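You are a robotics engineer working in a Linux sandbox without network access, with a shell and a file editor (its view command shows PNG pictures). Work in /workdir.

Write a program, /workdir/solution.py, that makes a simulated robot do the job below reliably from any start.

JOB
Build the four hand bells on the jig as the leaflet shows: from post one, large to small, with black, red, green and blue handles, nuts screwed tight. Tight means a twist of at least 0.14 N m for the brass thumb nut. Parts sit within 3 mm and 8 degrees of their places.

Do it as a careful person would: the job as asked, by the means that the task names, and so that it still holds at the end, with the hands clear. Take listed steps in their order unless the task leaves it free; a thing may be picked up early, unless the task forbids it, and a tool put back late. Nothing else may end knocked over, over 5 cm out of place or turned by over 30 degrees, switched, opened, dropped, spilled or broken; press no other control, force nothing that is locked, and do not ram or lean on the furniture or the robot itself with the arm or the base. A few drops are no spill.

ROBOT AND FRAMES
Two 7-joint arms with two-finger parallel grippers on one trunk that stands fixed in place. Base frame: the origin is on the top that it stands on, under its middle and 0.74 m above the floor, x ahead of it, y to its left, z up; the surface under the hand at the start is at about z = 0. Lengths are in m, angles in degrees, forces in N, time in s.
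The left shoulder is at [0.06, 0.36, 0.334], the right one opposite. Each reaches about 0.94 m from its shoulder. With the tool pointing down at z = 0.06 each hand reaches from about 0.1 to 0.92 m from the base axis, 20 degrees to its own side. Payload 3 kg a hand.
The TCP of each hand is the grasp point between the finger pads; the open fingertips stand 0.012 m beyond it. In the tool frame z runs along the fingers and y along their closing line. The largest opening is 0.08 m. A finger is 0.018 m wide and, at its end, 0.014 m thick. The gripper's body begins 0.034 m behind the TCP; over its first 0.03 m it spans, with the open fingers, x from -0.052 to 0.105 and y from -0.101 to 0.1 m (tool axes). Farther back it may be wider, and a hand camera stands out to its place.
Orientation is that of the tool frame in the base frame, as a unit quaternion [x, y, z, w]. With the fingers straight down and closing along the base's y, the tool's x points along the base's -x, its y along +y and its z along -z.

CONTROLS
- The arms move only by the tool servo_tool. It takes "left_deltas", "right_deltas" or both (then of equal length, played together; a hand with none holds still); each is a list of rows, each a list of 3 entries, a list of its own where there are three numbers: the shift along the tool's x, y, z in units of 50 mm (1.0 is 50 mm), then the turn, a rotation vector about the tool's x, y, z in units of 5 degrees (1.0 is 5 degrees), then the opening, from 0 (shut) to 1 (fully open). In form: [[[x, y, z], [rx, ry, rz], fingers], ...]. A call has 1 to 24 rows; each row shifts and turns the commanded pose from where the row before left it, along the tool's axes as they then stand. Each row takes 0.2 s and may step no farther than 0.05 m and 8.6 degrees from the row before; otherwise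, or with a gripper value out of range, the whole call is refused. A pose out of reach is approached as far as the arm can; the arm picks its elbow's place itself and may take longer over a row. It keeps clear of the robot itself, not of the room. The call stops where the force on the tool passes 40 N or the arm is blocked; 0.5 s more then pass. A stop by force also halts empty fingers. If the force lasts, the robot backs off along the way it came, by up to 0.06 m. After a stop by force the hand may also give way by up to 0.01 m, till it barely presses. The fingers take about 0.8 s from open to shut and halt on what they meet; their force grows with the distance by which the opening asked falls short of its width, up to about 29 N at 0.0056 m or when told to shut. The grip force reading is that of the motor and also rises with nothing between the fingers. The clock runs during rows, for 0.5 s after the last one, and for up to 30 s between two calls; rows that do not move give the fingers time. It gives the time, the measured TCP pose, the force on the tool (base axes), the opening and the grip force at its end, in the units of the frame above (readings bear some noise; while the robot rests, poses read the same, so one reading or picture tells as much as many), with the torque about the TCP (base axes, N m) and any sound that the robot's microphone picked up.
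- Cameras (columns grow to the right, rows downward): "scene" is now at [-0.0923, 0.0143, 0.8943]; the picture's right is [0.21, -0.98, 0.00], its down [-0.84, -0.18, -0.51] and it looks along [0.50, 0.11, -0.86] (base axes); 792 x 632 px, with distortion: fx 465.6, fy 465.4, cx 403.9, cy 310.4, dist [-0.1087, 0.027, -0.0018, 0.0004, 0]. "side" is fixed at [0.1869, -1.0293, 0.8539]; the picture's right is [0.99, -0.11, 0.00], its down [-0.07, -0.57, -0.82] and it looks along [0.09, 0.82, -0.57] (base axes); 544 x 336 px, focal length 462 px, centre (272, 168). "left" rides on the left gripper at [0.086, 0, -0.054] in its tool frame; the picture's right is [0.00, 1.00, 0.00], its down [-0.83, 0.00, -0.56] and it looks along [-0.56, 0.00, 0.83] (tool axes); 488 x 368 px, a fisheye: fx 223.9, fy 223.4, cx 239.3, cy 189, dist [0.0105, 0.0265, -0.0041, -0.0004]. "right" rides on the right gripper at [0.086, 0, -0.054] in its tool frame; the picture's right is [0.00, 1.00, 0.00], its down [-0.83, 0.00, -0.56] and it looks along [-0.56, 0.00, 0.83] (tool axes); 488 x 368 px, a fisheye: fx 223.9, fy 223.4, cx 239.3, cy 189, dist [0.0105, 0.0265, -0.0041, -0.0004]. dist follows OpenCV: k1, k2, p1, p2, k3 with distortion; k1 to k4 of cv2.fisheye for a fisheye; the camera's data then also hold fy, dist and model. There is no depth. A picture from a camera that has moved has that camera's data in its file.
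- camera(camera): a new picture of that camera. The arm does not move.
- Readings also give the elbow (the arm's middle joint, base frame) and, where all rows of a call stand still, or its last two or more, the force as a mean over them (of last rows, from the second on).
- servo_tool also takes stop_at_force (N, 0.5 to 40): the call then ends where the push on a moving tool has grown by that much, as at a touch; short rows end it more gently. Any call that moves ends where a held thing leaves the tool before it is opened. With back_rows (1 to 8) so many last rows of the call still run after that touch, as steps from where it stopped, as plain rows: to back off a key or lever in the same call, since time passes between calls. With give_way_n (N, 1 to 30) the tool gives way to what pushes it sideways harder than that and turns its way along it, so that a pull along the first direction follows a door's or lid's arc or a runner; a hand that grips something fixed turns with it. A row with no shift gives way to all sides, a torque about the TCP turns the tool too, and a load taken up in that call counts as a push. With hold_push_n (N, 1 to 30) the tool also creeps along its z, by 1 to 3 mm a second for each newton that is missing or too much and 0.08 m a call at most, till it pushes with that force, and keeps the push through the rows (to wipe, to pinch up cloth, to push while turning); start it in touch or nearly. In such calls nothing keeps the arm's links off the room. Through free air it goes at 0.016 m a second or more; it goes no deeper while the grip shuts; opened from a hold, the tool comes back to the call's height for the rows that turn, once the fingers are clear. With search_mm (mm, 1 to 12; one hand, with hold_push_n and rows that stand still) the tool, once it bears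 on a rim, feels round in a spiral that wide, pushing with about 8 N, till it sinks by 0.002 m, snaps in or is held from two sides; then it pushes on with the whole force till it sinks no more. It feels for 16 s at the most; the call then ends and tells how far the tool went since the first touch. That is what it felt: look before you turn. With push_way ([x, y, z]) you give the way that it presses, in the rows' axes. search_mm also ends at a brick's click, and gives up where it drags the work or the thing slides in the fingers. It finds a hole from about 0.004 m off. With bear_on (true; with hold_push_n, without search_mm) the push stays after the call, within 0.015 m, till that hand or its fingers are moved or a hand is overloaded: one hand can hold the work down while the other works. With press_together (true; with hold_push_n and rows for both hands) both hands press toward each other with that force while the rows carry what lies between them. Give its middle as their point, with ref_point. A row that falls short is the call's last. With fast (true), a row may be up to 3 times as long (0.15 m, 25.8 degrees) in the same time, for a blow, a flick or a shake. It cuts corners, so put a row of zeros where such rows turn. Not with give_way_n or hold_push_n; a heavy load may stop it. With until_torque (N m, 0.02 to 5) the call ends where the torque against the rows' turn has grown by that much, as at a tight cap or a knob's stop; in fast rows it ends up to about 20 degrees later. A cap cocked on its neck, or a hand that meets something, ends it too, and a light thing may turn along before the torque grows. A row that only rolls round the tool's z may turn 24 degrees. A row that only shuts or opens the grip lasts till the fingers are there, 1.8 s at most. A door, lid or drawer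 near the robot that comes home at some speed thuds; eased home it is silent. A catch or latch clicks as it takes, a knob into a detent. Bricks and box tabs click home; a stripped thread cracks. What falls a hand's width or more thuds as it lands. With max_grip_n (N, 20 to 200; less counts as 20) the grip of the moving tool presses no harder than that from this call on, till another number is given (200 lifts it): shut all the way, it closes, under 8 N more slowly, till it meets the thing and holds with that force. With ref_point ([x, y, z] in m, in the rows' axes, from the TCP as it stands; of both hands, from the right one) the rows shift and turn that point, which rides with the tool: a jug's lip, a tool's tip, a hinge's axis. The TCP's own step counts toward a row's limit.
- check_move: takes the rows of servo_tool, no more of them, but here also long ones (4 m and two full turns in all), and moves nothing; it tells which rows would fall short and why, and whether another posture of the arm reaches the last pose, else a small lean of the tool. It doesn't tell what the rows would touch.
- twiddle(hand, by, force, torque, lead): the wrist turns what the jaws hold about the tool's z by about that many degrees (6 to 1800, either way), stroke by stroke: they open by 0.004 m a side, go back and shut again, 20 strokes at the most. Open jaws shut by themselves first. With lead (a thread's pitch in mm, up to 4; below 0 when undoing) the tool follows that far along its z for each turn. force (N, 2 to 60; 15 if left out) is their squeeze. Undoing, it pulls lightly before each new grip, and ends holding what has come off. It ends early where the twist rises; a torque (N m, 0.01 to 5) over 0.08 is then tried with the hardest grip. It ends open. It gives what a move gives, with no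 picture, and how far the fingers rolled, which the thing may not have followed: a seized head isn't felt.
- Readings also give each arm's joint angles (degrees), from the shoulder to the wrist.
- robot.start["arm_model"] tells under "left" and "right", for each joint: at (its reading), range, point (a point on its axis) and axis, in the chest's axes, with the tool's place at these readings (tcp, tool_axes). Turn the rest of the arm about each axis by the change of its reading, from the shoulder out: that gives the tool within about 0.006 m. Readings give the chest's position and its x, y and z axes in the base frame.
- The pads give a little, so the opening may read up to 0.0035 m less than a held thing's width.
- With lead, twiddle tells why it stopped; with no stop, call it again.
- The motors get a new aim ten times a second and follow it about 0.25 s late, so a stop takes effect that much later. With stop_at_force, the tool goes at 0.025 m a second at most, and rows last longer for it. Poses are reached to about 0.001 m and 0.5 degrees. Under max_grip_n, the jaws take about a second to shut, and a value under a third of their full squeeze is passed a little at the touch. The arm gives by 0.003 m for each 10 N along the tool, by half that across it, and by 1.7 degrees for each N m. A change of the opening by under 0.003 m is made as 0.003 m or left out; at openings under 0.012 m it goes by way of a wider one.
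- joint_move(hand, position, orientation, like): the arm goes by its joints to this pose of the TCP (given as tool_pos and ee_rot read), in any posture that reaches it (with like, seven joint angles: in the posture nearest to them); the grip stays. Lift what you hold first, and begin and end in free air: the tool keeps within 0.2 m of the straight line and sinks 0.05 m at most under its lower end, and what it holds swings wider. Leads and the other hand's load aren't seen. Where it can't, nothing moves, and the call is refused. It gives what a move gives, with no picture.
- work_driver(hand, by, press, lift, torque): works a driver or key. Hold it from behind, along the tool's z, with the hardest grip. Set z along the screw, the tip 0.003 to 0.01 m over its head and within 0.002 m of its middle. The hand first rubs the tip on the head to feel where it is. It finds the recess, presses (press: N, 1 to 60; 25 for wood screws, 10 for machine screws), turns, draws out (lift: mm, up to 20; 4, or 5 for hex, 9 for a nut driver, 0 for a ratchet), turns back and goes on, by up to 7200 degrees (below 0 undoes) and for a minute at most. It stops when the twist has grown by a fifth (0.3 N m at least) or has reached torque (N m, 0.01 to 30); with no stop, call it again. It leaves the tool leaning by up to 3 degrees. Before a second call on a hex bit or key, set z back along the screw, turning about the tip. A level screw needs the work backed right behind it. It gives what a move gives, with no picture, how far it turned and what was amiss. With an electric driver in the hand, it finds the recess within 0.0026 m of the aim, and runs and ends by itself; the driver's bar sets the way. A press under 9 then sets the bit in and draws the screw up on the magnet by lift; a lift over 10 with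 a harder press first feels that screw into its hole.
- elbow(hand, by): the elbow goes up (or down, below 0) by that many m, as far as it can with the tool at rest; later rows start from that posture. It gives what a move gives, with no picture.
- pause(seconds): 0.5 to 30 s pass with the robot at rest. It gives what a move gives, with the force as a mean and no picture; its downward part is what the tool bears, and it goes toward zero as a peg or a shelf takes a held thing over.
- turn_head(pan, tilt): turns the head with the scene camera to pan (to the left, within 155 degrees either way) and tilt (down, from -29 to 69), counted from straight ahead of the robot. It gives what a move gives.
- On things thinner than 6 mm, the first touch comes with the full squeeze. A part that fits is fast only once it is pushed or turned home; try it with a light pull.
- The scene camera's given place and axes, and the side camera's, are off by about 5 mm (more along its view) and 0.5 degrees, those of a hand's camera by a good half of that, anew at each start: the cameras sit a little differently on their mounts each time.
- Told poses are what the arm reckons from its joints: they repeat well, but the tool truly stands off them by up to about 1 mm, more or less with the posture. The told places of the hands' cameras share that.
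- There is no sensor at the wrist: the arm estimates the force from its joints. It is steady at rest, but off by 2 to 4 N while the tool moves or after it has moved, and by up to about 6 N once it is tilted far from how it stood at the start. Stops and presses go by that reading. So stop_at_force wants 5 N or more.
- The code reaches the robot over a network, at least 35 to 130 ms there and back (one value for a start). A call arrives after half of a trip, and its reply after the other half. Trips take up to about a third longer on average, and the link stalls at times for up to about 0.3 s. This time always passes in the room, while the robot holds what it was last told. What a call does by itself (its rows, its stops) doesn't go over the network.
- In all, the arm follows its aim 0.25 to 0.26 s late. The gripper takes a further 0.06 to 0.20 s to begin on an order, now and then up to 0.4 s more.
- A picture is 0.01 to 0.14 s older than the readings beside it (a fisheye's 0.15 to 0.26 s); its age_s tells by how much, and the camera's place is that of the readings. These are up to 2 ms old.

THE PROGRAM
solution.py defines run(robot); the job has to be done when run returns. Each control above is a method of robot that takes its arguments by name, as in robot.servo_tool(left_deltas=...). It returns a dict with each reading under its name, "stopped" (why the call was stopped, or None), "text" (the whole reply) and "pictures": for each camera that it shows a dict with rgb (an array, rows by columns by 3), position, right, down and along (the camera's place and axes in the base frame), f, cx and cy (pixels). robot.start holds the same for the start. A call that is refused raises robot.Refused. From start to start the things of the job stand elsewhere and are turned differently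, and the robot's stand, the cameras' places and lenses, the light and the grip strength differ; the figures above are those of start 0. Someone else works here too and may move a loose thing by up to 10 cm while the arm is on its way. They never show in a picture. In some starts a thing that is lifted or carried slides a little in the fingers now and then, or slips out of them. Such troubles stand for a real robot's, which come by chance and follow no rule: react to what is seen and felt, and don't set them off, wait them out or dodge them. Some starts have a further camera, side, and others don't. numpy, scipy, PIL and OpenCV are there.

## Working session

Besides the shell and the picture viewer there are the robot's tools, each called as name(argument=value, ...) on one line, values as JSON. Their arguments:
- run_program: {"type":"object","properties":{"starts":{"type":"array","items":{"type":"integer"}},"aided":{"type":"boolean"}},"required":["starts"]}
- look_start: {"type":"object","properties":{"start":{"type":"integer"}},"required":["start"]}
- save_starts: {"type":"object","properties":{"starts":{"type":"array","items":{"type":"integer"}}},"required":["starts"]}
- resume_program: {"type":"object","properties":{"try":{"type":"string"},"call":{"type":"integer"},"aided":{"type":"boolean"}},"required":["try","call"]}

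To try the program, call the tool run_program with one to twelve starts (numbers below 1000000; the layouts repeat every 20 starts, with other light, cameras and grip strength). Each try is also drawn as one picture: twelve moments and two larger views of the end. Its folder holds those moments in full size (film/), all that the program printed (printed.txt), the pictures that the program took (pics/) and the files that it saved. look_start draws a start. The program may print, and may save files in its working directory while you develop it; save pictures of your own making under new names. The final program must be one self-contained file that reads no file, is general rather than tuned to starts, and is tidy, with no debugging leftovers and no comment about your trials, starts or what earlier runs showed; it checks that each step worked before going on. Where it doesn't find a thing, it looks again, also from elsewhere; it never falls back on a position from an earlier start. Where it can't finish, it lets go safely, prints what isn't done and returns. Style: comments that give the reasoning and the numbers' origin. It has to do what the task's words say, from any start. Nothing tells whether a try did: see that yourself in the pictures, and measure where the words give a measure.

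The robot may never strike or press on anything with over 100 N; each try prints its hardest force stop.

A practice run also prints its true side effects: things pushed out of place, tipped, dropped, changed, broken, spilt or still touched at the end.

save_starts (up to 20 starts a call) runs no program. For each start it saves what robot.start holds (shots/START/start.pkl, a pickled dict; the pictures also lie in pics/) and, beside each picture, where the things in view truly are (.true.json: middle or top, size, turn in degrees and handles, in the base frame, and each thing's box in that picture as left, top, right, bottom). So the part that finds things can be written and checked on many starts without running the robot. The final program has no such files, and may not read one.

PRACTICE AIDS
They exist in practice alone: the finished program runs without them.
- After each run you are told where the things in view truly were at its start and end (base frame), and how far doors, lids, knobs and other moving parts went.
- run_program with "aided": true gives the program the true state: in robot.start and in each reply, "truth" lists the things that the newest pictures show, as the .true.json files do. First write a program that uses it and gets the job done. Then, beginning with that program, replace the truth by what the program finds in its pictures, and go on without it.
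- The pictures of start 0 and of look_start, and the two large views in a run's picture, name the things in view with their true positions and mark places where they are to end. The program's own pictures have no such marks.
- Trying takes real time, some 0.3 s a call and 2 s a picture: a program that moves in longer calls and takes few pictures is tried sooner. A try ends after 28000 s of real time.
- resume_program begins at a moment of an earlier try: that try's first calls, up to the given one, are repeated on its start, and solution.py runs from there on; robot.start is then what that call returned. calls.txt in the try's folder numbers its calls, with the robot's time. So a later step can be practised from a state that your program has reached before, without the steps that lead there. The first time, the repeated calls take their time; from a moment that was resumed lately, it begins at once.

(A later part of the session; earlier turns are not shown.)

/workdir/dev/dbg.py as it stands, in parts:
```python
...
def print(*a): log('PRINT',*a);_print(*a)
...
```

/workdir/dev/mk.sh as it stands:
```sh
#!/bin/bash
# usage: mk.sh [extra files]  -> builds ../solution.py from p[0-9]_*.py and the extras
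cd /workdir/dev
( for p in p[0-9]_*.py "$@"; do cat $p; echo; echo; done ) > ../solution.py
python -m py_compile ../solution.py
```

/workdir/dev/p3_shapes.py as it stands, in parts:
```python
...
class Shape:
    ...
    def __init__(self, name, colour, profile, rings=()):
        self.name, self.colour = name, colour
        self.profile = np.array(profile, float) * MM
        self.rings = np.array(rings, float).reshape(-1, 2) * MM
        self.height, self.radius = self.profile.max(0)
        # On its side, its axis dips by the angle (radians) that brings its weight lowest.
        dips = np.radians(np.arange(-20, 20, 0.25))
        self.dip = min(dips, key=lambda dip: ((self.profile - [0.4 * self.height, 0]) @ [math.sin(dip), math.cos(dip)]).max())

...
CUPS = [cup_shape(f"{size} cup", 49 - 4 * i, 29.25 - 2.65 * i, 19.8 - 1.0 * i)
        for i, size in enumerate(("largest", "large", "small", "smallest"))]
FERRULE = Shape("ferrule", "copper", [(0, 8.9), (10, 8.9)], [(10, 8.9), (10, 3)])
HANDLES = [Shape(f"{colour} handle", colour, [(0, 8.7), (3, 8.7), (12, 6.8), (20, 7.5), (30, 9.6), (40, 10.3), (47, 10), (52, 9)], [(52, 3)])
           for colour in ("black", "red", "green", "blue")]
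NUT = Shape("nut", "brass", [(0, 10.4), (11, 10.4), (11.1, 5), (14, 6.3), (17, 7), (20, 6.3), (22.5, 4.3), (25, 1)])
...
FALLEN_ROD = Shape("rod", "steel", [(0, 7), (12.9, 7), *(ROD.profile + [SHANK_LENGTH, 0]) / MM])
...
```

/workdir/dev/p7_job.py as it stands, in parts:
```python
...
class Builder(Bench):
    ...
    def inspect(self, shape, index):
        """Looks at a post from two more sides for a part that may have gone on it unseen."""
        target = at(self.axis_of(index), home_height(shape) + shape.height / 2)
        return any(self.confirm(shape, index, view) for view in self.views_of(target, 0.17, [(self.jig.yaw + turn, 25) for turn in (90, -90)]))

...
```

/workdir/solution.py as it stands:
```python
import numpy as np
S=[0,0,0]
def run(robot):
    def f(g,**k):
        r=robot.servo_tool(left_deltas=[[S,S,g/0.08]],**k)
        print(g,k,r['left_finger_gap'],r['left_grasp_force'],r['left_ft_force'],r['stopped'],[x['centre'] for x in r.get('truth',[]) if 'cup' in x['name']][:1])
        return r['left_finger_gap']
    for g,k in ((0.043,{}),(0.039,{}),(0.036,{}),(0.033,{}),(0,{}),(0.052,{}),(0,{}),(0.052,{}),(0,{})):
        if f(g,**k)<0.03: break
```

```bash
cd /workdir/dev; sed -n 1,330p p7_job.py
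```

```text
# ------------------------------------------------------------------------------------- the job

# The leaflet's steps in order, each for posts one to four.
LEAFLET = [[ROD] * 4, CUPS, [FERRULE] * 4, HANDLES, [NUT] * 4]
ROD_TIP = POST_TOP + ROD.height
CUP_TOP = 0.075  # every cup hangs by its crown on the rod's collar
NUT_START = 5.5 * MM  # how far a nut slips onto the rod before its thread takes
PALM_ROOM = 0.027  # how far a rod may come up between the fingers; the palm is 0.034 behind the TCP
FLOOR_GAP = 1.5 * MM
THREAD_PITCH_MM = 0.8
NUT_TURN = 2190  # how far a nut turns till it bears on the handle
NUT_TORQUE = 0.2  # N m; well over the 0.14 asked for, and under what makes the pads slip
# Offsets (forward, sideways) in mm to try when a part does not go on. Forward comes first, since
# a picture tells distance less well than direction. A bore finds the rod from about 1.3 mm off.
PECKS = [(0, 0), (1.4, 0), (-1.4, 0), (0.6, 1.3), (-0.6, -1.3), (-0.6, 1.3), (0.6, -1.3),
         (2.9, 0), (-2.9, 0), (2.1, 1.4), (-2.1, -1.4), (-2.1, 1.4), (2.1, -1.4)]
TWISTS = (6, -6, 13, -13)  # a square shank goes into its socket when it is turned right to about 4 degrees


def grip_height(shape):
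    """Where a part is taken, from its base: where it is widest and straight-sided."""
    if shape in CUPS:
        return shape.height - 0.014
    return {ROD: 0.059, FALLEN_ROD: 0.045, FERRULE: 0.005, NUT: 0.0055}.get(shape, 0.040)


def home_height(shape):
    """Where a part's base comes to rest on the bell; for the nut, before it is screwed down."""
    if shape in CUPS:
        return CUP_TOP - shape.height
    return {ROD: POST_TOP, FERRULE: CUP_TOP, NUT: ROD_TIP - NUT_START}.get(shape, CUP_TOP + FERRULE.height)


def entry_height(shape):
    """Where a part's base is when it meets the post's top or the rod's tip."""
    if shape in CUPS:
        return ROD_TIP - shape.height + 3 * MM
    return POST_TOP + SHANK_LENGTH if shape is ROD else ROD_TIP


def righting(held):
    """The hand's pitch that brings a held part most nearly upright, and the tilt that remains. The pitch
    is limited by where the hand's camera or its back meets the floor; a rod's shank must also face the camera."""
    limits = (-62, -45) if held.shape is FALLEN_ROD else (-45, 60) if grip_height(held.shape) > 0.03 else (-30, 45)
    pitch = np.clip(math.degrees(math.atan2(held.axis[0], -held.axis[2])), *limits)
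    return pitch, held.carried(np.zeros(3), hand_axes(0, pitch)).tilt


def safe_tilt(shape):
    """A part let go at this tilt falls back on its base: two thirds of the angle at which it would tip."""
    if shape is FALLEN_ROD:
        return 2
    return 6 if shape in HANDLES else 2 / 3 * math.degrees(math.atan2(shape.profile[0, 1], 0.45 * shape.height))


def pinched(part):
    """A part in tool axes, once the closing fingers have centred it and laid it along or across their pads."""
    if abs(part.axis[1]) > 0.95:
        return part.moved([0, -part.middle[1], 0])
    axis, height = unit(part.axis * [1, 0, 1]), -part.base @ part.axis
    return Part(part.shape, (part.base + height * part.axis) * [1, 0, 1] - height * axis, axis)


def lying_holds(part):
    """Yields the ways to close on a part that does not stand: the hand's yaw, the point between the
    fingers, how far (mm) that is from the usual place, the span that they have to straddle, and the
    sine of their skew. Fingers that close askew mostly turn a part till it lies along their pads."""
    shape, surface = part.shape, part.surface()
    rod = shape is FALLEN_ROD
    for turn, off_mark in product(range(0, 360, 15), (0, -10, -19, 10, 20, 30) if rod else (0,)):
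        yaw = bearing(part.axis) + turn
        across = heading(yaw + 90)
        skew = abs(part.axis @ across)
        height = grip_height(shape) + off_mark * MM if rod else np.interp(skew, (0.2, 1), (grip_height(shape), shape.height / 2))
        centre = part.base + height * part.axis
        between = (surface - centre)[abs((surface - centre) @ heading(yaw)) < FINGER_HALF_WIDTH + 1 * MM] @ across
        yield yaw, centre + (between.min() + between.max()) / 2 * across, off_mark, np.ptp(between), skew


def hover(grip, top):
    """Where the hand looks from at a thing's top: that then lies straight ahead of the fingers,
    and in the clear over them in the picture."""
    rise = max(0.055, 0.08 - top[2])
    return top + rise * (UP + math.tan(math.radians(grip.pitch)) * heading(grip.yaw))


class Builder(Bench):
    """The steps of the job."""

    def __init__(self, robot):
        super().__init__(robot)
        self.grip, self.held = None, None  # the last grip, and the part in it in tool axes
        self.tight = [False] * 4

    # Picking up.

    def standing_grip(self, part, index=None, spare=()):
        """The best grip on a standing part; with a post's index, one from which it can be put on that post."""
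        height = grip_height(part.shape)
        width = 2 * part.shape.radius_at(height)
        options = []
        for side, yaw, pitch in product(SHOULDER, range(0, 360, 15), (0, 15, 30, 45, -15)):
            point = part.base + max(height, finger_drop(pitch) + FLOOR_GAP) * UP
            for play, shift in ((12, 0), (6, 0), (8, 3), (8, -3)):
                merit = play - 4 * abs(shift) - 0.4 * abs(pitch) - 20 * self.arms[side].parked
                options.append(self.untried(Grip(side, point + shift * MM * heading(yaw), yaw, pitch, width, width + play * MM, merit)))
        blocks = self.blocks([part, *spare])

        def workable(grip):
            above = hover(grip, part.top)
            sight = np.linspace(part.top, above + grip.axes @ CAMERA_IN_TOOL, 20)
            return (clearance(sight[1:], blocks) > 4 * MM and best_of([replace(grip, point=above)], blocks)
                    and (index is None or self.placing(grip, part.seen_from(grip.point, grip.axes), index)))

        return best_of(options, blocks, workable)

    def pick_standing(self, part, grip):
        arm = self.take(grip.side)
        arm.opening = grip.opening
        arm.go(hover(grip, part.top), grip.axes)
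        log("hover", grip)
        seen = recognise(arm.look(), part, 6 * MM)
        if seen is None:
            raise Trouble(f"the {part.shape.name} is not where it was seen")
        self.close_on(seen, replace(grip, point=grip.point + seen.base - part.base))

    def close_on(self, part, grip):
        """Comes straight down round a part, takes it and lifts it."""
        arm = self.arms[grip.side]
        arm.set_fingers(grip.opening)
        arm.move(at(grip.point, arm.point[2]))
        arm.move(at(grip.point, part.hoops()[..., 2].max() + finger_drop(grip.pitch) + 5 * MM))
        if not arm.lower_to(grip.point[2]):
            raise Trouble(f"a finger met something beside the {part.shape.name}")
        self.grip, self.held = grip, pinched(part.seen_from(arm.reached, grip.axes))
        gap = arm.squeeze(grip.width)
        log("gap", part, gap, grip)
        if gap > grip.width + 2.5 * MM and not part.upright:
            # It has stayed askew, which will do for laying it down elsewhere.
            self.grip, self.held = replace(grip, width=gap), part.seen_from(arm.reached, grip.axes)
        # The pads give, so the gap may read 3.5 mm short.
        if not -3.5 * MM < gap - self.grip.width < 2.5 * MM:
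            self.let_go(grip.opening)
            raise Trouble(f"the fingers closed to {gap / MM:.1f} mm on the {part.shape.name}")
        self.forget(part)
        arm.rise()
        self.check_hold()

    def holding(self):
        return self.arms[self.grip.side].reading("finger_gap") > max(self.grip.width - 5 * MM, 2 * MM)

    def check_hold(self):
        if not self.holding():
            raise Trouble(f"the {self.held.shape.name} slipped out of the fingers")

    def let_go(self, opening=None):
        self.arms[self.grip.side].set_fingers(opening or self.grip.width + 0.012)
        self.held = None

    def put_back(self):
        """Returns the held part to where it was taken from."""
        arm = self.arms[self.grip.side]
        arm.go(self.grip.point + (0.06 + ROD_HANG) * UP, self.grip.axes)
        arm.lower_to(self.grip.point[2])
        self.note(self.held.carried(self.grip.point, self.grip.axes))
        self.let_go()
        arm.rise()

    # Putting on.

    def axis_of(self, index):
        """The top of the post, or the tip of the rod in it, as last seen."""
        bell = self.bells[index]
        return at(bell[0].base, ROD_TIP) if bell else post_top(self.jig, index)

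    def placing(self, grip, held, index):
        """The hand's best pose for letting a held part go on a post; None if there is none."""
        shape, lift = held.shape, -(grip.axes @ held.base)[2]
        base = at(self.axis_of(index), max(home_height(shape), ROD_TIP - PALM_ROOM - lift if self.bells[index] else 0))
        # The rod's square shank stands square to its tray, and has to be square to the jig.
        yaws = grip.yaw + self.jig.yaw - self.trays["felt"].yaw + np.arange(0, 360, 90) if shape is ROD else range(0, 360, 15)
        # Looking across the jig, the camera has the plain table behind the rod.
        options = [self.untried(replace(grip, point=base - hand_axes(yaw, grip.pitch) @ held.base, yaw=yaw, opening=grip.width + 0.012,
                                        merit=15 * abs(math.sin(math.radians(yaw - self.jig.yaw))))) for yaw in yaws]
        return best_of(options, self.blocks(self.bells[index]),
                       lambda pose: reach_merit(replace(pose, point=self.aiming_point(pose, held, index))) > -math.inf)

    def aiming_point(self, pose, held, index):
        """The hand's place for a look at the post or rod: the held part is above and beyond it."""
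        lowest = self.axis_of(index)[2] + 0.015 + (ROD_HANG if held.shape is ROD else 0)
        return at(self.axis_of(index), lowest) + (held.shape.radius + 0.012) * heading(pose.yaw) - pose.axes @ held.base

    def aim(self, view, index):
        """Where a view shows the post's top or the rod's tip."""
        bell, expected = self.bells[index], self.axis_of(index)
        shift, strength = fit_tip(view, bell, expected) if bell else fit_shift([(view, post_outline(self.jig, index))], 6 * MM)
        log("aim", index, expected, shift, strength)
        if strength < 0.25:
            raise Trouble(f"post {index + 1} is not where it was seen")
        if not bell and socket_covered([view], expected + shift):
            raise Trouble(f"something covers the socket of post {index + 1}")
        return expected + shift

    def feel_on(self, pose, entry):
        """Feels around the hand's place `entry` till the held part goes in or on, and lets go of it at the
        height of `pose`."""
        arm, shape = self.arms[pose.side], self.held.shape
        rod = shape in (ROD, FALLEN_ROD)
        # A socket's chamfer and a cup's crown lead in from farther off than a plain bore does.
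        scale = (1.6 if rod or shape in CUPS else 1.0) * MM
        # How deep to feel, and from which depth on the part is surely in. A shank can jam in the chamfer,
        # a nut stops at its thread, and the others can catch where the rod thickens, 8 to 10 mm down.
        depth, enough = (SHANK_LENGTH + 0.5 * MM, 8 * MM) if rod else (7.5 * MM, 3.5 * MM) if shape is NUT else (9 * MM, 7 * MM)
        tries = [(*offset, 0) for offset in PECKS + PECKS[:1]]
        tries[3:3] = [(0, 0, twist) for twist in TWISTS if rod]
        meets, above = entry[2], 8 * MM + rod * (ROD_HANG - SHANK_LENGTH)
        arm.move(at(entry, arm.point[2]))
        for forward, sideways, twist in tries:
            axes = hand_axes(pose.yaw + twist, pose.pitch)
            spot = entry + (pose.axes - axes) @ self.held.base + scale * (forward * heading(pose.yaw) + sideways * heading(pose.yaw + 90))
            arm.centre_on(at(spot, meets + above), axes)
            arm.lower_to(meets - depth, step=2 * MM)
            self.check_hold()
            log("peck", forward, sideways, twist, (arm.reached - entry), arm.reading("finger_gap"))
            if arm.reached[2] < meets - enough:
                break
            # A part that has slid down in the fingers meets the rod early. A rod's clapper does so too.
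            meets = meets if rod else max(meets, arm.reached[2])
            arm.move(at(arm.point, meets + above))
        else:
            raise Trouble(f"the {shape.name} does not go in place")
        if not rod and arm.reached[2] > pose.point[2] + 1 * MM:
            arm.lower_to(pose.point[2] - 0.5 * MM)
        log("down", arm.reached - pose.point)
        self.let_go()

    def put_on(self, index):
        """Puts the held part into the post or onto its rod, letting go of it as low as the palm allows."""
        arm, held = self.arms[self.grip.side], self.held
        pose = self.placing(self.grip, held, index)
        if pose is None:
            raise Trouble(f"the hand finds no room over post {index + 1}")
        log("pose", pose)
        self.failed_grips.append(pose)
        arm.go(self.aiming_point(pose, held, index), pose.axes)
        self.check_hold()
        target = self.aim(arm.look(), index)
        self.feel_on(pose, at(target, entry_height(held.shape)) - pose.axes @ held.base)
        self.failed_grips.pop()
        above = hover(pose, at(target, ROD_TIP + (NUT.height if held.shape is NUT else 0)))
        arm.move(at(arm.point, above[2]))
        arm.move(above)
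        if not self.confirm(held.shape, index, arm.look()):
            raise Trouble(f"the {held.shape.name} does not show on post {index + 1}")

    def confirm(self, shape, index, view):
        """Whether a view shows a part in its place on a bell; if so, it is noted there."""
        seen = recognise(view, Part(shape, at(self.axis_of(index), home_height(shape)), UP), 6 * MM if shape is ROD else 3 * MM)
        if seen:
            self.bells[index].append(seen)
        return seen is not None

    def inspect(self, shape, index):
        """Looks at a post from two more sides for a part that may have gone on it unseen."""
        target = at(self.axis_of(index), home_height(shape) + shape.height / 2)
        return any(self.confirm(shape, index, view) for view in self.views_of(target, 0.17, [(self.jig.yaw + turn, 25) for turn in (90, -90)]))

    # Parts that lie on their side or lean on something.

    def lying_grip(self, part, spare=(), must_right=False):
        """The best grip on a part that does not stand: if there is room, one from which it can be stood up."""
        shape, floor, options = part.shape, self.floor_under(part.middle), []
        sides = [nearer_side(self.trays["felt"].centre)] if shape is FALLEN_ROD else SHOULDER  # only one arm reaches the holders
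        thickness = 2 * shape.radius_at(grip_height(shape))
        for yaw, centre, off_mark, span, skew in lying_holds(part):
            square = skew < 0.2
            width = thickness if square else min(thickness, shape.height)
            pitches = (45, 35, 25, 12, 0, -12, -22, -30) if square else () if must_right else (0, 20, 40, -20)
            for pitch, extra in product(pitches, (0, 5, 10)):
                # The hand draws back along its fingers till they clear the floor, or a rim as well.
                axes = hand_axes(yaw, pitch)
                back = max(0, floor + FLOOR_GAP + finger_drop(pitch) - centre[2]) / math.cos(math.radians(pitch)) + extra * MM
                if extra and back > FINGERTIP + thickness / 8 - 1 * MM:
                    continue
                point = centre - back * axes[:, 2]
                tilt = righting(pinched(part.seen_from(point, axes)))[1]
                rights = square and tilt <= safe_tilt(shape) and off_mark > -15
                awkward = 4 * back / MM + abs(pitch) + 20 * skew + 120 * skew * math.sqrt(max(0, 1 - skew ** 2))
                merit = (200 - 2 * tilt - 100 * skew - 8 * extra if rights else -awkward) - abs(off_mark)
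                options += [self.untried(Grip(side, point + shift * MM * heading(yaw), yaw, pitch, width, span + play * MM,
                                              merit - abs(play - 12) - 3 * abs(shift) - 20 * self.arms[side].parked, rights))
                            for side, (play, shift) in product(sides, ((12, 0), (7, 0), (20, 0), (8, 3), (8, -3)))
                            if span + play * MM <= FULL_OPENING and (rights or not must_right)]
        itself = np.array(part_blocks(part))

        def passes(grip):
            hand = np.vstack([HAND_BODY, finger_points(grip.opening, grip.opening)])
            return clearance(grip.point + hand @ grip.axes.T, itself) > 1.5 * MM

        return best_of(options, self.blocks([part, *spare]), passes)

    def drag(self, part):
        """Presses the shut fingertips on a part that no grip gets at, and slides it toward more room.
        Returns whether they can get there."""
        blocks, surface = self.blocks([part]), part.hoops().reshape(-1, 3)
        crest = surface[surface[:, 2] > surface[:, 2].max() - 0.3 * MM].mean(0)
        footprint = surface * [1, 1, 0] + (self.floor_under(part.middle) + 2 * MM) * UP
        now = min(0, clearance(footprint, blocks))

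        def gain(way):
            rooms = [clearance(footprint + share * way, blocks) for share in np.linspace(0.1, 1, 10)]
            if min(rooms) < now - 0.5 * MM or rooms[-1] <= now or not self.on_table(part.middle + way):
                return -math.inf
            return rooms[-1] + elbow_room(part.middle + way, blocks)

        way = max((length * heading(yaw) for length in (0.02, 0.03, 0.04) for yaw in range(0, 360, 15)), key=gain)
        # A lying part rolls back under the fingertips, so they start behind their middle.
        lead = 0 if part.upright else -0.005 * abs(np.cross(part.axis, unit(way))[2])
        options = []
        for side, yaw, pitch in product(SHOULDER, range(0, 360, 15), (0, 15, 30)):
            # Pitched fingers press with the edge of their tips.
            tips = hand_axes(yaw, pitch) @ [-FINGER_HALF_WIDTH * (pitch > 0), 0, FINGERTIP]
            merit = 20 * abs(heading(yaw + 90) @ unit(way)) - 2 * pitch - 20 * self.arms[side].parked
            options += [self.untried(Grip(side, crest - tips + lead * unit(way) + shift * MM * heading(yaw + turn), yaw, pitch, 0, 0, merit - 3 * shift))
                        for shift, turn in [(0, 0), *product((3, 6), (90, 270) if pitch else range(0, 360, 90))]]
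        press = best_of(options, blocks, lambda grip: best_of([replace(grip, point=grip.point + way)], blocks))
        log("drag", part, way, gain(way), press)
        if press is None or gain(way) == -math.inf:
            return False
        self.failed_grips.append(press)
```

```bash
cd /workdir/dev; sed -n 330,620p p7_job.py; cat dbg.py; cat lg.sh lg2.sh
```

```text
        self.failed_grips.append(press)
        arm = self.take(press.side)
        arm.opening = 0
        arm.go(press.point + 0.06 * UP, press.axes)
        arm.move(press.point + 5 * MM * UP)
        if arm.lower_to(press.point[2] - 4 * MM, step=2 * MM):
            raise Trouble(f"the fingertips missed the {part.shape.name}")
        log("pressed", arm.reached - press.point, arm.reading("ft_force"))
        arm.shove(way, hold_push_n=5)
        log("dragged", arm.reached - press.point, arm.reading("ft_force"))
        self.forget(part)
        self.note(part.moved(way))
        arm.shove(0.02 * UP)
        return True

    def stand_up(self, part, grip):
        """Turns a lying part upright, or first lays it where there is room for that."""
        into_holder = part.shape is FALLEN_ROD and grip.rights
        if into_holder:
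            self.sight_holders()
        self.take(grip.side).go(grip.point + 0.07 * UP, grip.axes)
        self.close_on(part, grip)
        if into_holder and (pose := self.holder_pose(range(0, 360, 15))):
            self.rehouse(pose)
        else:
            self.set_down()

    def set_down(self, keep_free=()):
        """Puts the held part on a free spot: upright if the hand can turn it so far, else lying with
        its top away from the arm, which is how it is stood up most easily."""
        grip, held, shape, blocks = self.grip, self.held, self.held.shape, np.vstack([self.blocks(), *keep_free])
        arm, tray = self.arms[grip.side], self.trays[tray_of(shape)]

        def appeal(spot):
            room = min(clearance(spot[None], blocks) - shape.radius, 0.035) + elbow_room(spot, blocks)
            # An arm works most freely from 0.4 to 0.7 from its shoulder.
            return room - 0.1 * apart(spot, tray.centre) - 0.3 * max(0, abs(apart(spot, SHOULDER[grip.side]) - 0.55) - 0.15)

        spots = []
        for spot in sorted(level_grid(tray.centre, 0.36, 0.015).reshape(-1, 3), key=appeal, reverse=True):
            if self.on_table(spot) and self.is_open(spot) and all(apart(spot, other) > 0.025 for other in spots):
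                spots.append(at(spot, self.floor_under(spot)))
        tilts = {pitch: held.carried(np.zeros(3), hand_axes(0, pitch)).tilt for pitch in range(-50, 66, 5)}
        upright = [pitch for pitch in tilts if tilts[pitch] <= safe_tilt(shape) and shape is not FALLEN_ROD]
        flat = min(range(-45, 46, 5), key=lambda pitch: abs(tilts[pitch] - 90 - math.degrees(shape.dip)) + 0.1 * abs(pitch))
        options = []
        for spot, yaw, pitch in product(spots[:24], range(0, 360, 20), [flat, *upright]):
            part = held.carried(np.zeros(3), hand_axes(yaw, pitch))
            merit = 300 - 3 * part.tilt if pitch in upright else -abs(wrap(bearing(part.axis) - bearing(spot - SHOULDER[grip.side])))
            lift = max(-part.hoops()[..., 2].min(), finger_drop(pitch) + 0.5 * MM) + 0.5 * MM
            options.append(replace(grip, point=spot + lift * UP - at(part.middle, 0), yaw=yaw, pitch=pitch,
                                   opening=grip.width + 0.012, merit=merit + 2000 * appeal(spot)))

        def leads_on(pose):
            part = held.carried(pose.point, pose.axes)
            return (clearance(part.hoops().reshape(-1, 3), blocks) > 3 * MM
                    and (pose.pitch in upright or self.lying_grip(part, must_right=True)))

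        pose = best_of(options, blocks, leads_on)
        log("set_down", pose, held.carried(pose.point, pose.axes) if pose else None)
        if pose is None:
            raise Trouble(f"there is no room to put the {shape.name} down")
        arm.go(pose.point + 0.05 * UP, pose.axes)
        self.check_hold()
        arm.lower_to(pose.point[2], step=3 * MM)
        self.let_go()
        self.note(held.carried(pose.point, pose.axes))
        arm.move(arm.point + 0.06 * UP)

    def sight_holders(self):
        """Corrects the place of the rods' holders from a near view."""
        tray = self.trays["felt"]
        middle = tray.point(HOLDERS[0][0], 0, HOLDER_TOP)
        for view in self.views_of(middle, 0.18, [(bearing(middle - SHOULDER[nearer_side(middle)]), 0)]):
            self.trays["felt"], strength = refit_frame([view], tray, holders_outline, 4.5 * MM)
            log("holders", self.trays["felt"].centre - tray.centre, self.trays["felt"].yaw - tray.yaw, strength)

    def holder_pose(self, yaws):
        """The hand's best pose for the held rod standing in an empty holder; None if there is none."""
        pitch = righting(self.held)[0]
        tops = [self.trays["felt"].point(*place, HOLDER_TOP) for place in HOLDERS]
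        options = [self.untried(replace(self.grip, point=top - SHANK_LENGTH * UP - hand_axes(yaw, pitch) @ self.held.base,
                                        yaw=yaw, pitch=pitch, merit=0.0))
                   for top, yaw in product(tops, yaws) if all(apart(top, other.base) > 0.01 for other in self.loose["felt"])]
        return best_of(options, self.blocks())

    def rehouse(self, pose):
        """Puts the held rod back into a holder, from which it can be taken like the others."""
        arm = self.arms[pose.side]
        arm.go(at(pose.point, 0.2), pose.axes)
        self.check_hold()
        expected = self.held.carried(arm.reached, pose.axes).base
        base, yaw, strength = fit_shank(arm.look(), expected)
        log("shank", pose, base - expected, yaw, strength)
        self.held = self.held.moved(pose.axes.T @ (base - expected))
        pose = self.holder_pose(pose.yaw + self.trays["felt"].yaw - yaw + np.arange(0, 360, 90))
        log("pose", pose)
        if pose is None:
            raise Trouble("the hand finds no room over the holders")
        arm.go(pose.point + 0.06 * UP, pose.axes)
        self.feel_on(pose, pose.point + SHANK_LENGTH * UP)
        arm.rise()

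    def on_table(self, point):
        """The table ends 0.32 to the side of each tray's middle, and at the wall."""
        low, high = sorted(tray.centre[1] for tray in self.trays.values())
        return STAND_FRONT + 0.04 < point[0] < 0.62 and low - 0.24 < point[1] < high + 0.24

    # Screwing.

    def tighten(self, index):
        """Takes the nut on a rod from straight above and screws it down on the handle."""
        nut = self.bells[index][-1]
        width = 2 * NUT.radius
        options = [self.untried(Grip(side, nut.base + 0.011 * UP, yaw, 0, width, width + 0.012, -20 * self.arms[side].parked))
                   for side, yaw in product(SHOULDER, range(0, 360, 15))]
        blocks = self.blocks(self.bells[index])
        # A stroke of twiddle rolls the hand by up to 90 degrees each way; where room is short, less is asked for.
        for sweep in (90, 60, 40, 20):
            grip = best_of(options, blocks, lambda grip: all(
                best_of([replace(grip, yaw=grip.yaw + turn)], blocks) for turn in range(-sweep, sweep + 1, 10)))
            if grip:
                break
        if grip is None:
            raise Trouble(f"no hand can turn the nut on post {index + 1}")
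        arm = self.take(grip.side)
        arm.opening = grip.opening
        self.failed_grips.append(grip)
        arm.go(hover(grip, nut.top), grip.axes)
        log("hover", grip)
        seen = recognise(arm.look(), nut, 4 * MM)
        if seen is None:
            raise Trouble(f"the nut does not show on post {index + 1}")
        arm.move(at(seen.base, arm.point[2]))
        if not arm.lower_to(grip.point[2]):
            raise Trouble(f"a finger met the nut on post {index + 1}")
        rolled, ending = 0, None
        while rolled < 1.5 * NUT_TURN and not ending:
            arm.reply = self.robot.twiddle(hand=arm.side, by=900 if sweep == 90 else 2 * sweep, lead=THREAD_PITCH_MM, torque=NUT_TORQUE)
            rolled, ending = rolled + arm.reply["fingers rolled"], arm.reply["stopped"]
            log("twiddle", sweep, rolled, arm.reached, arm.reading("torque"), arm.reading("joint angles"), arm.reading("finger_gap"))
        arm.take_stock()
        arm.set_fingers(grip.opening)
        arm.rise()
        if "rose to the torque asked for" not in (ending or ""):
            raise Trouble(f"the nut on post {index + 1} did not get tight: {ending}")
        self.failed_grips.pop()
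        self.tight[index] = True

    # The steps.

    def grip_on(self, part, index, spare=()):
        return self.standing_grip(part, index, spare) if part.upright else self.lying_grip(part, spare)

    def take_up(self, part, grip):
        """Picks a standing part up, or stands a lying one up. A failure counts against part and grip."""
        self.failed_parts.append(part)
        self.failed_grips.append(grip)
        (self.pick_standing if part.upright else self.stand_up)(part, grip)
        self.failed_parts.remove(part)
        self.failed_grips.remove(grip)

    def make_room(self, part, index):
        """Moves a cup or handle away that keeps the hand from a part. Returns whether there was one."""
        near = sorted((other for parts in self.loose.values() for other in parts if other is not part and other.upright
                       and other.shape in CUPS + HANDLES and apart(other.middle, part.middle) < 0.16),
                      key=lambda other: apart(other.middle, part.middle))
        if not near or not self.grip_on(part, index, near):
            return False
        for other in sorted(near, key=lambda other: not self.grip_on(part, index, [other])):
            if grip := self.standing_grip(other):
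                log("make_room", other, grip)
                self.take_up(other, grip)
                self.set_down([block(part.middle, 0.03, 0.11)])
                return True
        return False

    def fetch(self, shape, index):
        """Gets a standing part into a hand. One that lies is stood up, and one that is hemmed in is
        given room; it then has to be fetched anew."""
        for count, parts in enumerate(self.sightings(shape)):
            hemmed_in = []
            log("sighted", count, *parts)
            for part in sorted(parts, key=lambda part: (self.failures_at(part), not part.upright)):
                if self.failures_at(part) >= 5:
                    continue
                plain = part.shape is ROD or (count == 0 and part.upright and not self.failures_at(part))
                seen = part if plain else self.look_closely(part)
                if seen is None:
                    self.failed_parts += [part] * 3
                    continue
                grip = self.grip_on(seen, index)
                log("chosen", seen, grip)
                if grip:
                    return self.take_up(seen, grip)
                hemmed_in.append(seen)
            for part in hemmed_in:
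                self.failed_parts.append(part)
                if self.make_room(part, index) or (part.shape is not ROD and self.drag(part)):
                    return
        raise Missing(f"no {shape.name} is to be seen within reach")

    def recover(self):
        """Lifts the hands clear after a step went wrong, and notes if a held part is gone."""
        for arm in self.arms.values():
            arm.rise()
        if self.held and not self.holding():
            self.lost_at[self.held.shape.name] = at(self.arms[self.grip.side].point, 0)
            self.held = None

    def add(self, shape, index):
        """Puts a part on its post, with new looks and other grips after each setback."""
        tries_left, doubtful, searches = 0, False, 0
        for _ in range(24):
            try:
                if self.held and tries_left:
                    tries_left -= 1
                    return self.put_on(index)
                if self.held:
                    self.put_back()
                if doubtful and self.inspect(shape, index):
                    return
                tries_left, doubtful = 0, False
                self.fetch(shape, index)
                tries_left = 3
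            except Trouble as trouble:
                print(f"{trouble}; trying again")
                self.recover()
                # A part that left the fingers over its post may have gone on it.
                doubtful |= any(apart(arm.point, self.axis_of(index)) < 0.08 for arm in self.arms.values())
                searches += isinstance(trouble, Missing)
                if searches == 2:
                    break
        if self.held:
            self.put_back()

    def screw_down(self, index):
        for _ in range(4):
            try:
                return self.tighten(index)
            except Trouble as trouble:
                print(f"{trouble}; trying again")
                self.recover()

    def build(self):
        self.look_from_head()
        for colour in TRAYS:
            self.calibrate(colour)
        self.read_jig()
        for step, shapes in enumerate(LEAFLET):
            for index, shape in enumerate(shapes):
                if len(self.bells[index]) == step:
                    self.add(shape, index)
                if len(self.bells[index]) == len(LEAFLET):
                    self.screw_down(index)

    def leave(self):
        """Frees both hands and takes them away from the work."""
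        self.recover()
        if self.held:
            self.put_back()
        for arm in self.arms.values():
            self.park(arm)

    def undone(self):
        """What is still to do, in words."""
        for index, bell in enumerate(self.bells):
            lacking = [shapes[index].name for shapes in LEAFLET[len(bell):]]
            if lacking:
                yield f"bell {index + 1} lacks: {', '.join(lacking)}"
            elif not self.tight[index]:
                yield f"the nut of bell {index + 1} is not tight"


def run(robot):
    builder = Builder(robot)
    for stage in (builder.build, builder.leave):
        try:
            stage()
        except (Trouble, robot.Refused) as trouble:
            print(f"Stopped: {trouble}")
    undone = list(builder.undone())
    print("Not done: " + "; ".join(undone) if undone else "All four bells are built and their nuts are tight.")
# ---- development only
import json as _json
_LOG=[]
def _f(x):
    if isinstance(x,Part): return f"{x.shape.name}@{_f(x.base)}"+("" if x.axis[2]>0.999 else f"ax{bearing(x.axis):.0f}/{math.degrees(math.acos(x.axis[2])):.0f}")
    if isinstance(x,Grip): return f"<{x.side[0]} {_f(x.point)} y{x.yaw:.0f} p{x.pitch:.0f} o{(x.opening-x.width)*1e3:.0f} m{x.merit:.0f}>"
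    if isinstance(x,np.ndarray): return "("+",".join(f"{v*1e3:.1f}" for v in x.ravel())+")"
    if isinstance(x,(float,np.floating)): return f"{x:.4f}"
    return str(x)
_N=[0,0];_CAP=[1300]
def log(*a):
    with open('log.txt','a') as f: f.write(f"c{_N[0]} p{_N[1]} "+" ".join(_f(x) for x in a)+"\n")
class _Spy:
    def __init__(s,r): s.r=r;s.start=r.start;s.Refused=r.Refused
    def __getattr__(s,n):
        def f(**k):
            if _N[0]>_CAP[0]: raise SystemExit('call cap')
            try: out=getattr(s.r,n)(**k);_N[0]+=1
            except s.Refused as e: log('REFUSED',n,np.array(k.get('position',[0.])),str(e)[:90]);raise
            if n=='camera':_N[1]+=1
            hp=out.get('hardest press of base, trunk or arm so far')
            if hp and hp!=_LOG[-1:] and [hp]!=_LOG[-1:]: _LOG.append(hp);log('HARD',n,hp,k.get('position'));_print('HARD PRESS',hp)
            if out.get('stopped'): log('STOP',n,out['stopped'][:110].replace('the force on the tool changed by as much as was asked; the commanded pose now','touch')[:70])
            if 'sound' in out.get('text','').lower() or 'heard' in out.get('text','').lower(): log('SOUND',[l for l in out['text'].split('\n') if 'sound' in l.lower() or 'heard' in l.lower()])
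            if n=='camera' and out.get('truth'):
                with open('truth.jsonl','a') as g: g.write(_json.dumps([_N[1],out['truth']])+'\n')
            return out
        return f
_print=print
def print(*a): log('PRINT',*a);_print(*a)
_cal=Bench.calibrate
def _cal2(self,c):
    _cal(self,c);log('mounts',_json.dumps({s:a.mount.tolist() for s,a in self.arms.items()}))
Bench.calibrate=_cal2
_st=Bench.stock
def _st2(self,c,*a):
    _st(self,c,*a);log('stock',self.trays[c].centre,round(self.trays[c].yaw,1),*self.loose[c])
Bench.stock=_st2
_rj=Bench.read_jig
def _rj2(self):
    _rj(self);log('jig',self.jig.centre,self.jig.yaw)
Bench.read_jig=_rj2
_run=run
def run(robot):
    t=time.process_time()
    try:_run(_Spy(robot))
    except SystemExit: _print('CALL CAP')
    finally: log('cpu',time.process_time()-t)
#!/bin/bash
# usage: lg.sh rundir -> the notable lines of its log
f=/workdir/runs/$1/log.txt
grep -a "PRINT\|HARD\|REFUSED\|SOUND\| None$\|drag\|set_down\|peck [1-9]\|cpu" $f | cut -c1-${2:-150}
grep -a STOP $f | grep -av "touch\|torque asked" | cut -c1-130
grep -a -B1 "STOP twiddle" $f | grep -a "twiddle [0-9]" | cut -c1-60 | tr '\n' ';'; echo
#!/bin/bash
grep -av "STOP.*touch\|stock\|tray\|socket\|calibrate\|mounts\|recognise\|hover\| aim \|SOUND\| down \| pose <\|sighted . *$" /workdir/runs/$1/log.txt | sed 's/\.[0-9]\([,)]\)/\1/g; s/; trying again//' | cut -c1-${2:-140}
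```

```bash
cd /workdir/dev; python - <<'E'
from ed import *
import inspect,ed
print(inspect.getsource(ed))
E
sed -i 's/self.profile - \[0.4 \* self.height, 0\]/self.profile - [0.35 * self.height, 0]/' p3_shapes.py
./mk.sh dbg.py; python - <<'E'
import sys; sys.path.insert(0,'/workdir')
from solution import *
for s in CUPS+[FERRULE,HANDLES[0],NUT,FALLEN_ROD]: _=sys.stdout.write(f"{s.name} {math.degrees(s.dip):.1f}\n")
E
timeout 500 python mc.py nut 10 | tail -15; rm -f log.txt
```

```text
def sub(f,a,b):
    s=open(f).read(); assert s.count(a)==1,(f,a,s.count(a)); open(f,'w').write(s.replace(a,b))
def cut(f,a,b,new):
    s=open(f).read(); assert s.count(a)==1,(f,a,s.count(a)); i=s.index(a); j=s.index(b,i) if b else len(s); open(f,'w').write(s[:i]+new+s[j:])

largest cup 12.8
large cup 11.5
small cup 10.0
smallest cup 8.0
ferrule 0.0
black handle -2.2
nut 0.0
rod 6.2
t7 none nut@(90.8,20.5,10.3)ax92/90
t7 room nut@(383.3,-139.4,16.3)ax-109/90
nut {'flat': 19, 'rights': 9, 'none': 1, 'room': 1}
```

run_program(starts=[14,7,13], aided=true)

```text
start 14: the program ran to its end; ended at 2788 s after 1055 calls; force stops 0; side effects: none; picture: runs/032_start14/film.png
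truly, at the start (base frame, m): hand bell jig middle [0.217, 0.185, 0.035], turned 87.0 degrees; clapper rod middle [0.43, 0.57, 0.078], turned -90.0 degrees; bell cup middle [0.35, 0.447, 0.031], turned 90.0 degrees; copper ferrule middle [0.343, -0.062, 0.011], turned -92.0 degrees; black bell handle middle [0.419, -0.057, 0.032], turned 100.0 degrees; clapper rod middle [0.43, 0.52, 0.078], turned -90.0 degrees; bell cup middle [0.24, 0.547, 0.029], turned -15.0 degrees; copper ferrule middle [0.348, -0.097, 0.011], turned -15.0 degrees; red bell handle middle [0.206, -0.03, 0.026], turned 96.0 degrees; clapper rod middle [0.43, 0.47, 0.078], turned -90.0 degrees; bell cup middle [0.36, 0.566, 0.027], turned 57.0 degrees; copper ferrule middle [0.304, -0.129, 0.011], turned 172.0 degrees; green bell handle middle [0.395, -0.2, 0.032], turned 90.0 degrees; clapper rod middle [0.43, 0.42, 0.078], turned -90.0 degrees; bell cup middle [0.253, 0.453, 0.025], turned -42.0 degrees; copper ferrule middle [0.32, -0.171, 0.011], turned 15.0 degrees
truly, at the end (base frame, m): hand bell jig middle [0.217, 0.185, 0.035], turned 87.0 degrees; clapper rod middle [0.223, 0.302, 0.102], turned 172.0 degrees; bell cup middle [0.211, 0.068, 0.05], turned 17.0 degrees; copper ferrule middle [0.215, 0.146, 0.08], turned -142.0 degrees; black bell handle middle [0.212, 0.068, 0.111], turned 15.0 degrees; clapper rod middle [0.219, 0.224, 0.102], turned -6.0 degrees; bell cup middle [0.215, 0.146, 0.052], turned -92.0 degrees; copper ferrule middle [0.212, 0.068, 0.08], turned 72.0 degrees; red bell handle middle [0.215, 0.146, 0.111], turned 129.0 degrees; clapper rod middle [0.215, 0.146, 0.102], turned -7.0 degrees; bell cup middle [0.219, 0.223, 0.054], turned -128.0 degrees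; copper ferrule middle [0.219, 0.224, 0.08], turned -166.0 degrees; green bell handle middle [0.219, 0.223, 0.111], turned -26.0 degrees; bell cup middle [0.223, 0.302, 0.056], turned -61.0 degrees; copper ferrule middle [0.223, 0.301, 0.08], turned -147.0 degrees; blue bell handle middle [0.224, 0.302, 0.111], turned -14.0 degrees
the fingers closed to 16.5 mm on the nut; trying again
the right arm was stopped: stopped (right hand): the held thing left the tool; the commanded pose is now the measured one; trying again
the right arm fell short of [0.243 0.378 0.27 ]; trying again
Stopped: the right arm fell short of [0.243 0.378 0.27 ]
Stopped: the right arm fell short of [0.243 0.378 0.27 ]
Not done: the nut of bell 4 is not tight

start 7: the program ran to its end; ended at 2692 s after 1302 calls; force stops 0; side effects: none; picture: runs/032_start7/film.png
truly, at the start (base frame, m): hand bell jig middle [0.295, 0.19, 0.035], turned -90.0 degrees; clapper rod middle [0.43, 0.57, 0.078], turned -90.0 degrees; bell cup middle [0.35, 0.447, 0.031], turned 90.0 degrees; copper ferrule middle [0.247, -0.029, 0.011], turned 2.0 degrees; black bell handle middle [0.278, -0.211, 0.032], turned 172.0 degrees; clapper rod middle [0.43, 0.52, 0.078], turned -90.0 degrees; bell cup middle [0.26, 0.543, 0.029], turned 90.0 degrees; copper ferrule middle [0.325, -0.096, 0.011], turned 90.0 degrees; red bell handle middle [0.263, -0.167, 0.032], turned -162.0 degrees; clapper rod middle [0.43, 0.47, 0.078], turned -90.0 degrees; bell cup middle [0.37, 0.52, 0.027], turned -167.0 degrees; copper ferrule middle [0.365, -0.165, 0.011], turned -80.0 degrees; green bell handle middle [0.46, -0.262, 0.01], turned -149.0 degrees; clapper rod middle [0.43, 0.42, 0.078],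 turned -90.0 degrees; bell cup middle [0.282, 0.451, 0.025], turned -97.0 degrees; copper ferrule middle [0.204, -0.074, 0.005], turned 83.0 degrees
truly, at the end (base frame, m): hand bell jig middle [0.295, 0.19, 0.035], turned -90.0 degrees; clapper rod middle [0.295, 0.073, 0.102], turned -91.0 degrees; bell cup middle [0.295, 0.307, 0.05], turned 161.0 degrees; copper ferrule middle [0.295, 0.15, 0.08], turned -27.0 degrees; black bell handle middle [0.295, 0.307, 0.111], turned -99.0 degrees; clapper rod middle [0.295, 0.151, 0.102], turned -5.0 degrees; bell cup middle [0.294, 0.229, 0.052], turned -12.0 degrees; copper ferrule middle [0.294, 0.229, 0.08], turned -16.0 degrees; red bell handle middle [0.295, 0.229, 0.111], turned -93.0 degrees; clapper rod middle [0.295, 0.229, 0.102], turned -5.0 degrees; bell cup middle [0.296, 0.151, 0.055], turned 166.0 degrees; copper ferrule middle [0.295, 0.308, 0.08], turned -27.0 degrees; green bell handle middle [0.295, 0.15, 0.111], turned 111.0 degrees; clapper rod middle [0.295, 0.307, 0.102], turned -5.0 degrees; bell cup middle [0.295, 0.073, 0.057], turned -131.0 degrees; copper ferrule middle [0.294, 0.073, 0.08], turned 120.0 degrees
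the right arm finds no way to [ 0.337 -0.071  0.072]; trying again
the fingers closed to 16.6 mm on the nut; trying again
the nut slipped out of the fingers; trying again
the fingers closed to 1.1 mm on the nut; trying again
the fingers closed to 17.1 mm on the nut; trying again
CALL CAP

start 13: the program ran to its end; ended at 2172 s after 1032 calls; force stops 1, the hardest at 40 N; side effects: none; picture: runs/032_start13/film.png
truly, at the start (base frame, m): hand bell jig middle [0.213, 0.096, 0.035], turned -123.0 degrees; clapper rod middle [0.428, 0.468, 0.078], turned -91.0 degrees; bell cup middle [0.347, 0.346, 0.031], turned 89.0 degrees; copper ferrule middle [0.325, -0.144, 0.011], turned 90.0 degrees; black bell handle middle [0.332, -0.351, 0.026], turned 121.0 degrees; clapper rod middle [0.428, 0.418, 0.078], turned -91.0 degrees; bell cup middle [0.271, 0.472, 0.029], turned -33.0 degrees; copper ferrule middle [0.325, -0.196, 0.011], turned 90.0 degrees; red bell handle middle [0.424, -0.095, 0.026], turned -38.0 degrees; clapper rod middle [0.427, 0.368, 0.078], turned -91.0 degrees; bell cup middle [0.348, 0.442, 0.027], turned 89.0 degrees; copper ferrule middle [0.335, -0.282, 0.011], turned -72.0 degrees; green bell handle middle [0.42, -0.325, 0.032], turned -5.0 degrees; clapper rod middle [0.426, 0.318, 0.078], turned -91.0 degrees; bell cup middle [0.257, 0.348, 0.025], turned 89.0 degrees; copper ferrule middle [0.269, -0.248, 0.011], turned 64.0 degrees
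truly, at the end (base frame, m): hand bell jig middle [0.213, 0.096, 0.035], turned -123.0 degrees; clapper rod middle [0.15, -0.002, 0.102], turned -123.0 degrees; bell cup middle [0.276, 0.195, 0.051], turned 82.0 degrees; copper ferrule middle [0.15, -0.002, 0.08], turned 29.0 degrees; black bell handle middle [0.276, 0.194, 0.111], turned -116.0 degrees; clapper rod middle [0.192, 0.063, 0.102], turned 52.0 degrees; bell cup middle [0.233, 0.128, 0.052], turned -158.0 degrees; copper ferrule middle [0.234, 0.129, 0.08], turned 81.0 degrees; red bell handle middle [0.233, 0.129, 0.111], turned -29.0 degrees; clapper rod middle [0.234, 0.129, 0.102], turned -37.0 degrees; bell cup middle [0.191, 0.063, 0.054], turned -52.0 degrees; copper ferrule middle [0.193, 0.063, 0.08], turned -141.0 degrees; green bell handle middle [0.192, 0.063, 0.111], turned -136.0 degrees; clapper rod middle [0.276, 0.195, 0.102], turned -38.0 degrees; bell cup middle [0.15, -0.002, 0.057], turned 87.0 degrees; copper ferrule middle [0.276, 0.195, 0.08], turned 154.0 degrees
the left arm was stopped: stopped in row 4 (left hand): the held thing left the tool; the commanded pose is now the measured one; trying again
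the nut is not where it was seen; trying again
the left arm finds no way to [ 0.239 -0.32   0.1  ]; trying again
the fingers closed to 0.0 mm on the nut; trying again
Stopped: the left arm fell short of [ 0.258 -0.404  0.27 ]
Not done: bell 4 lacks: nut
```

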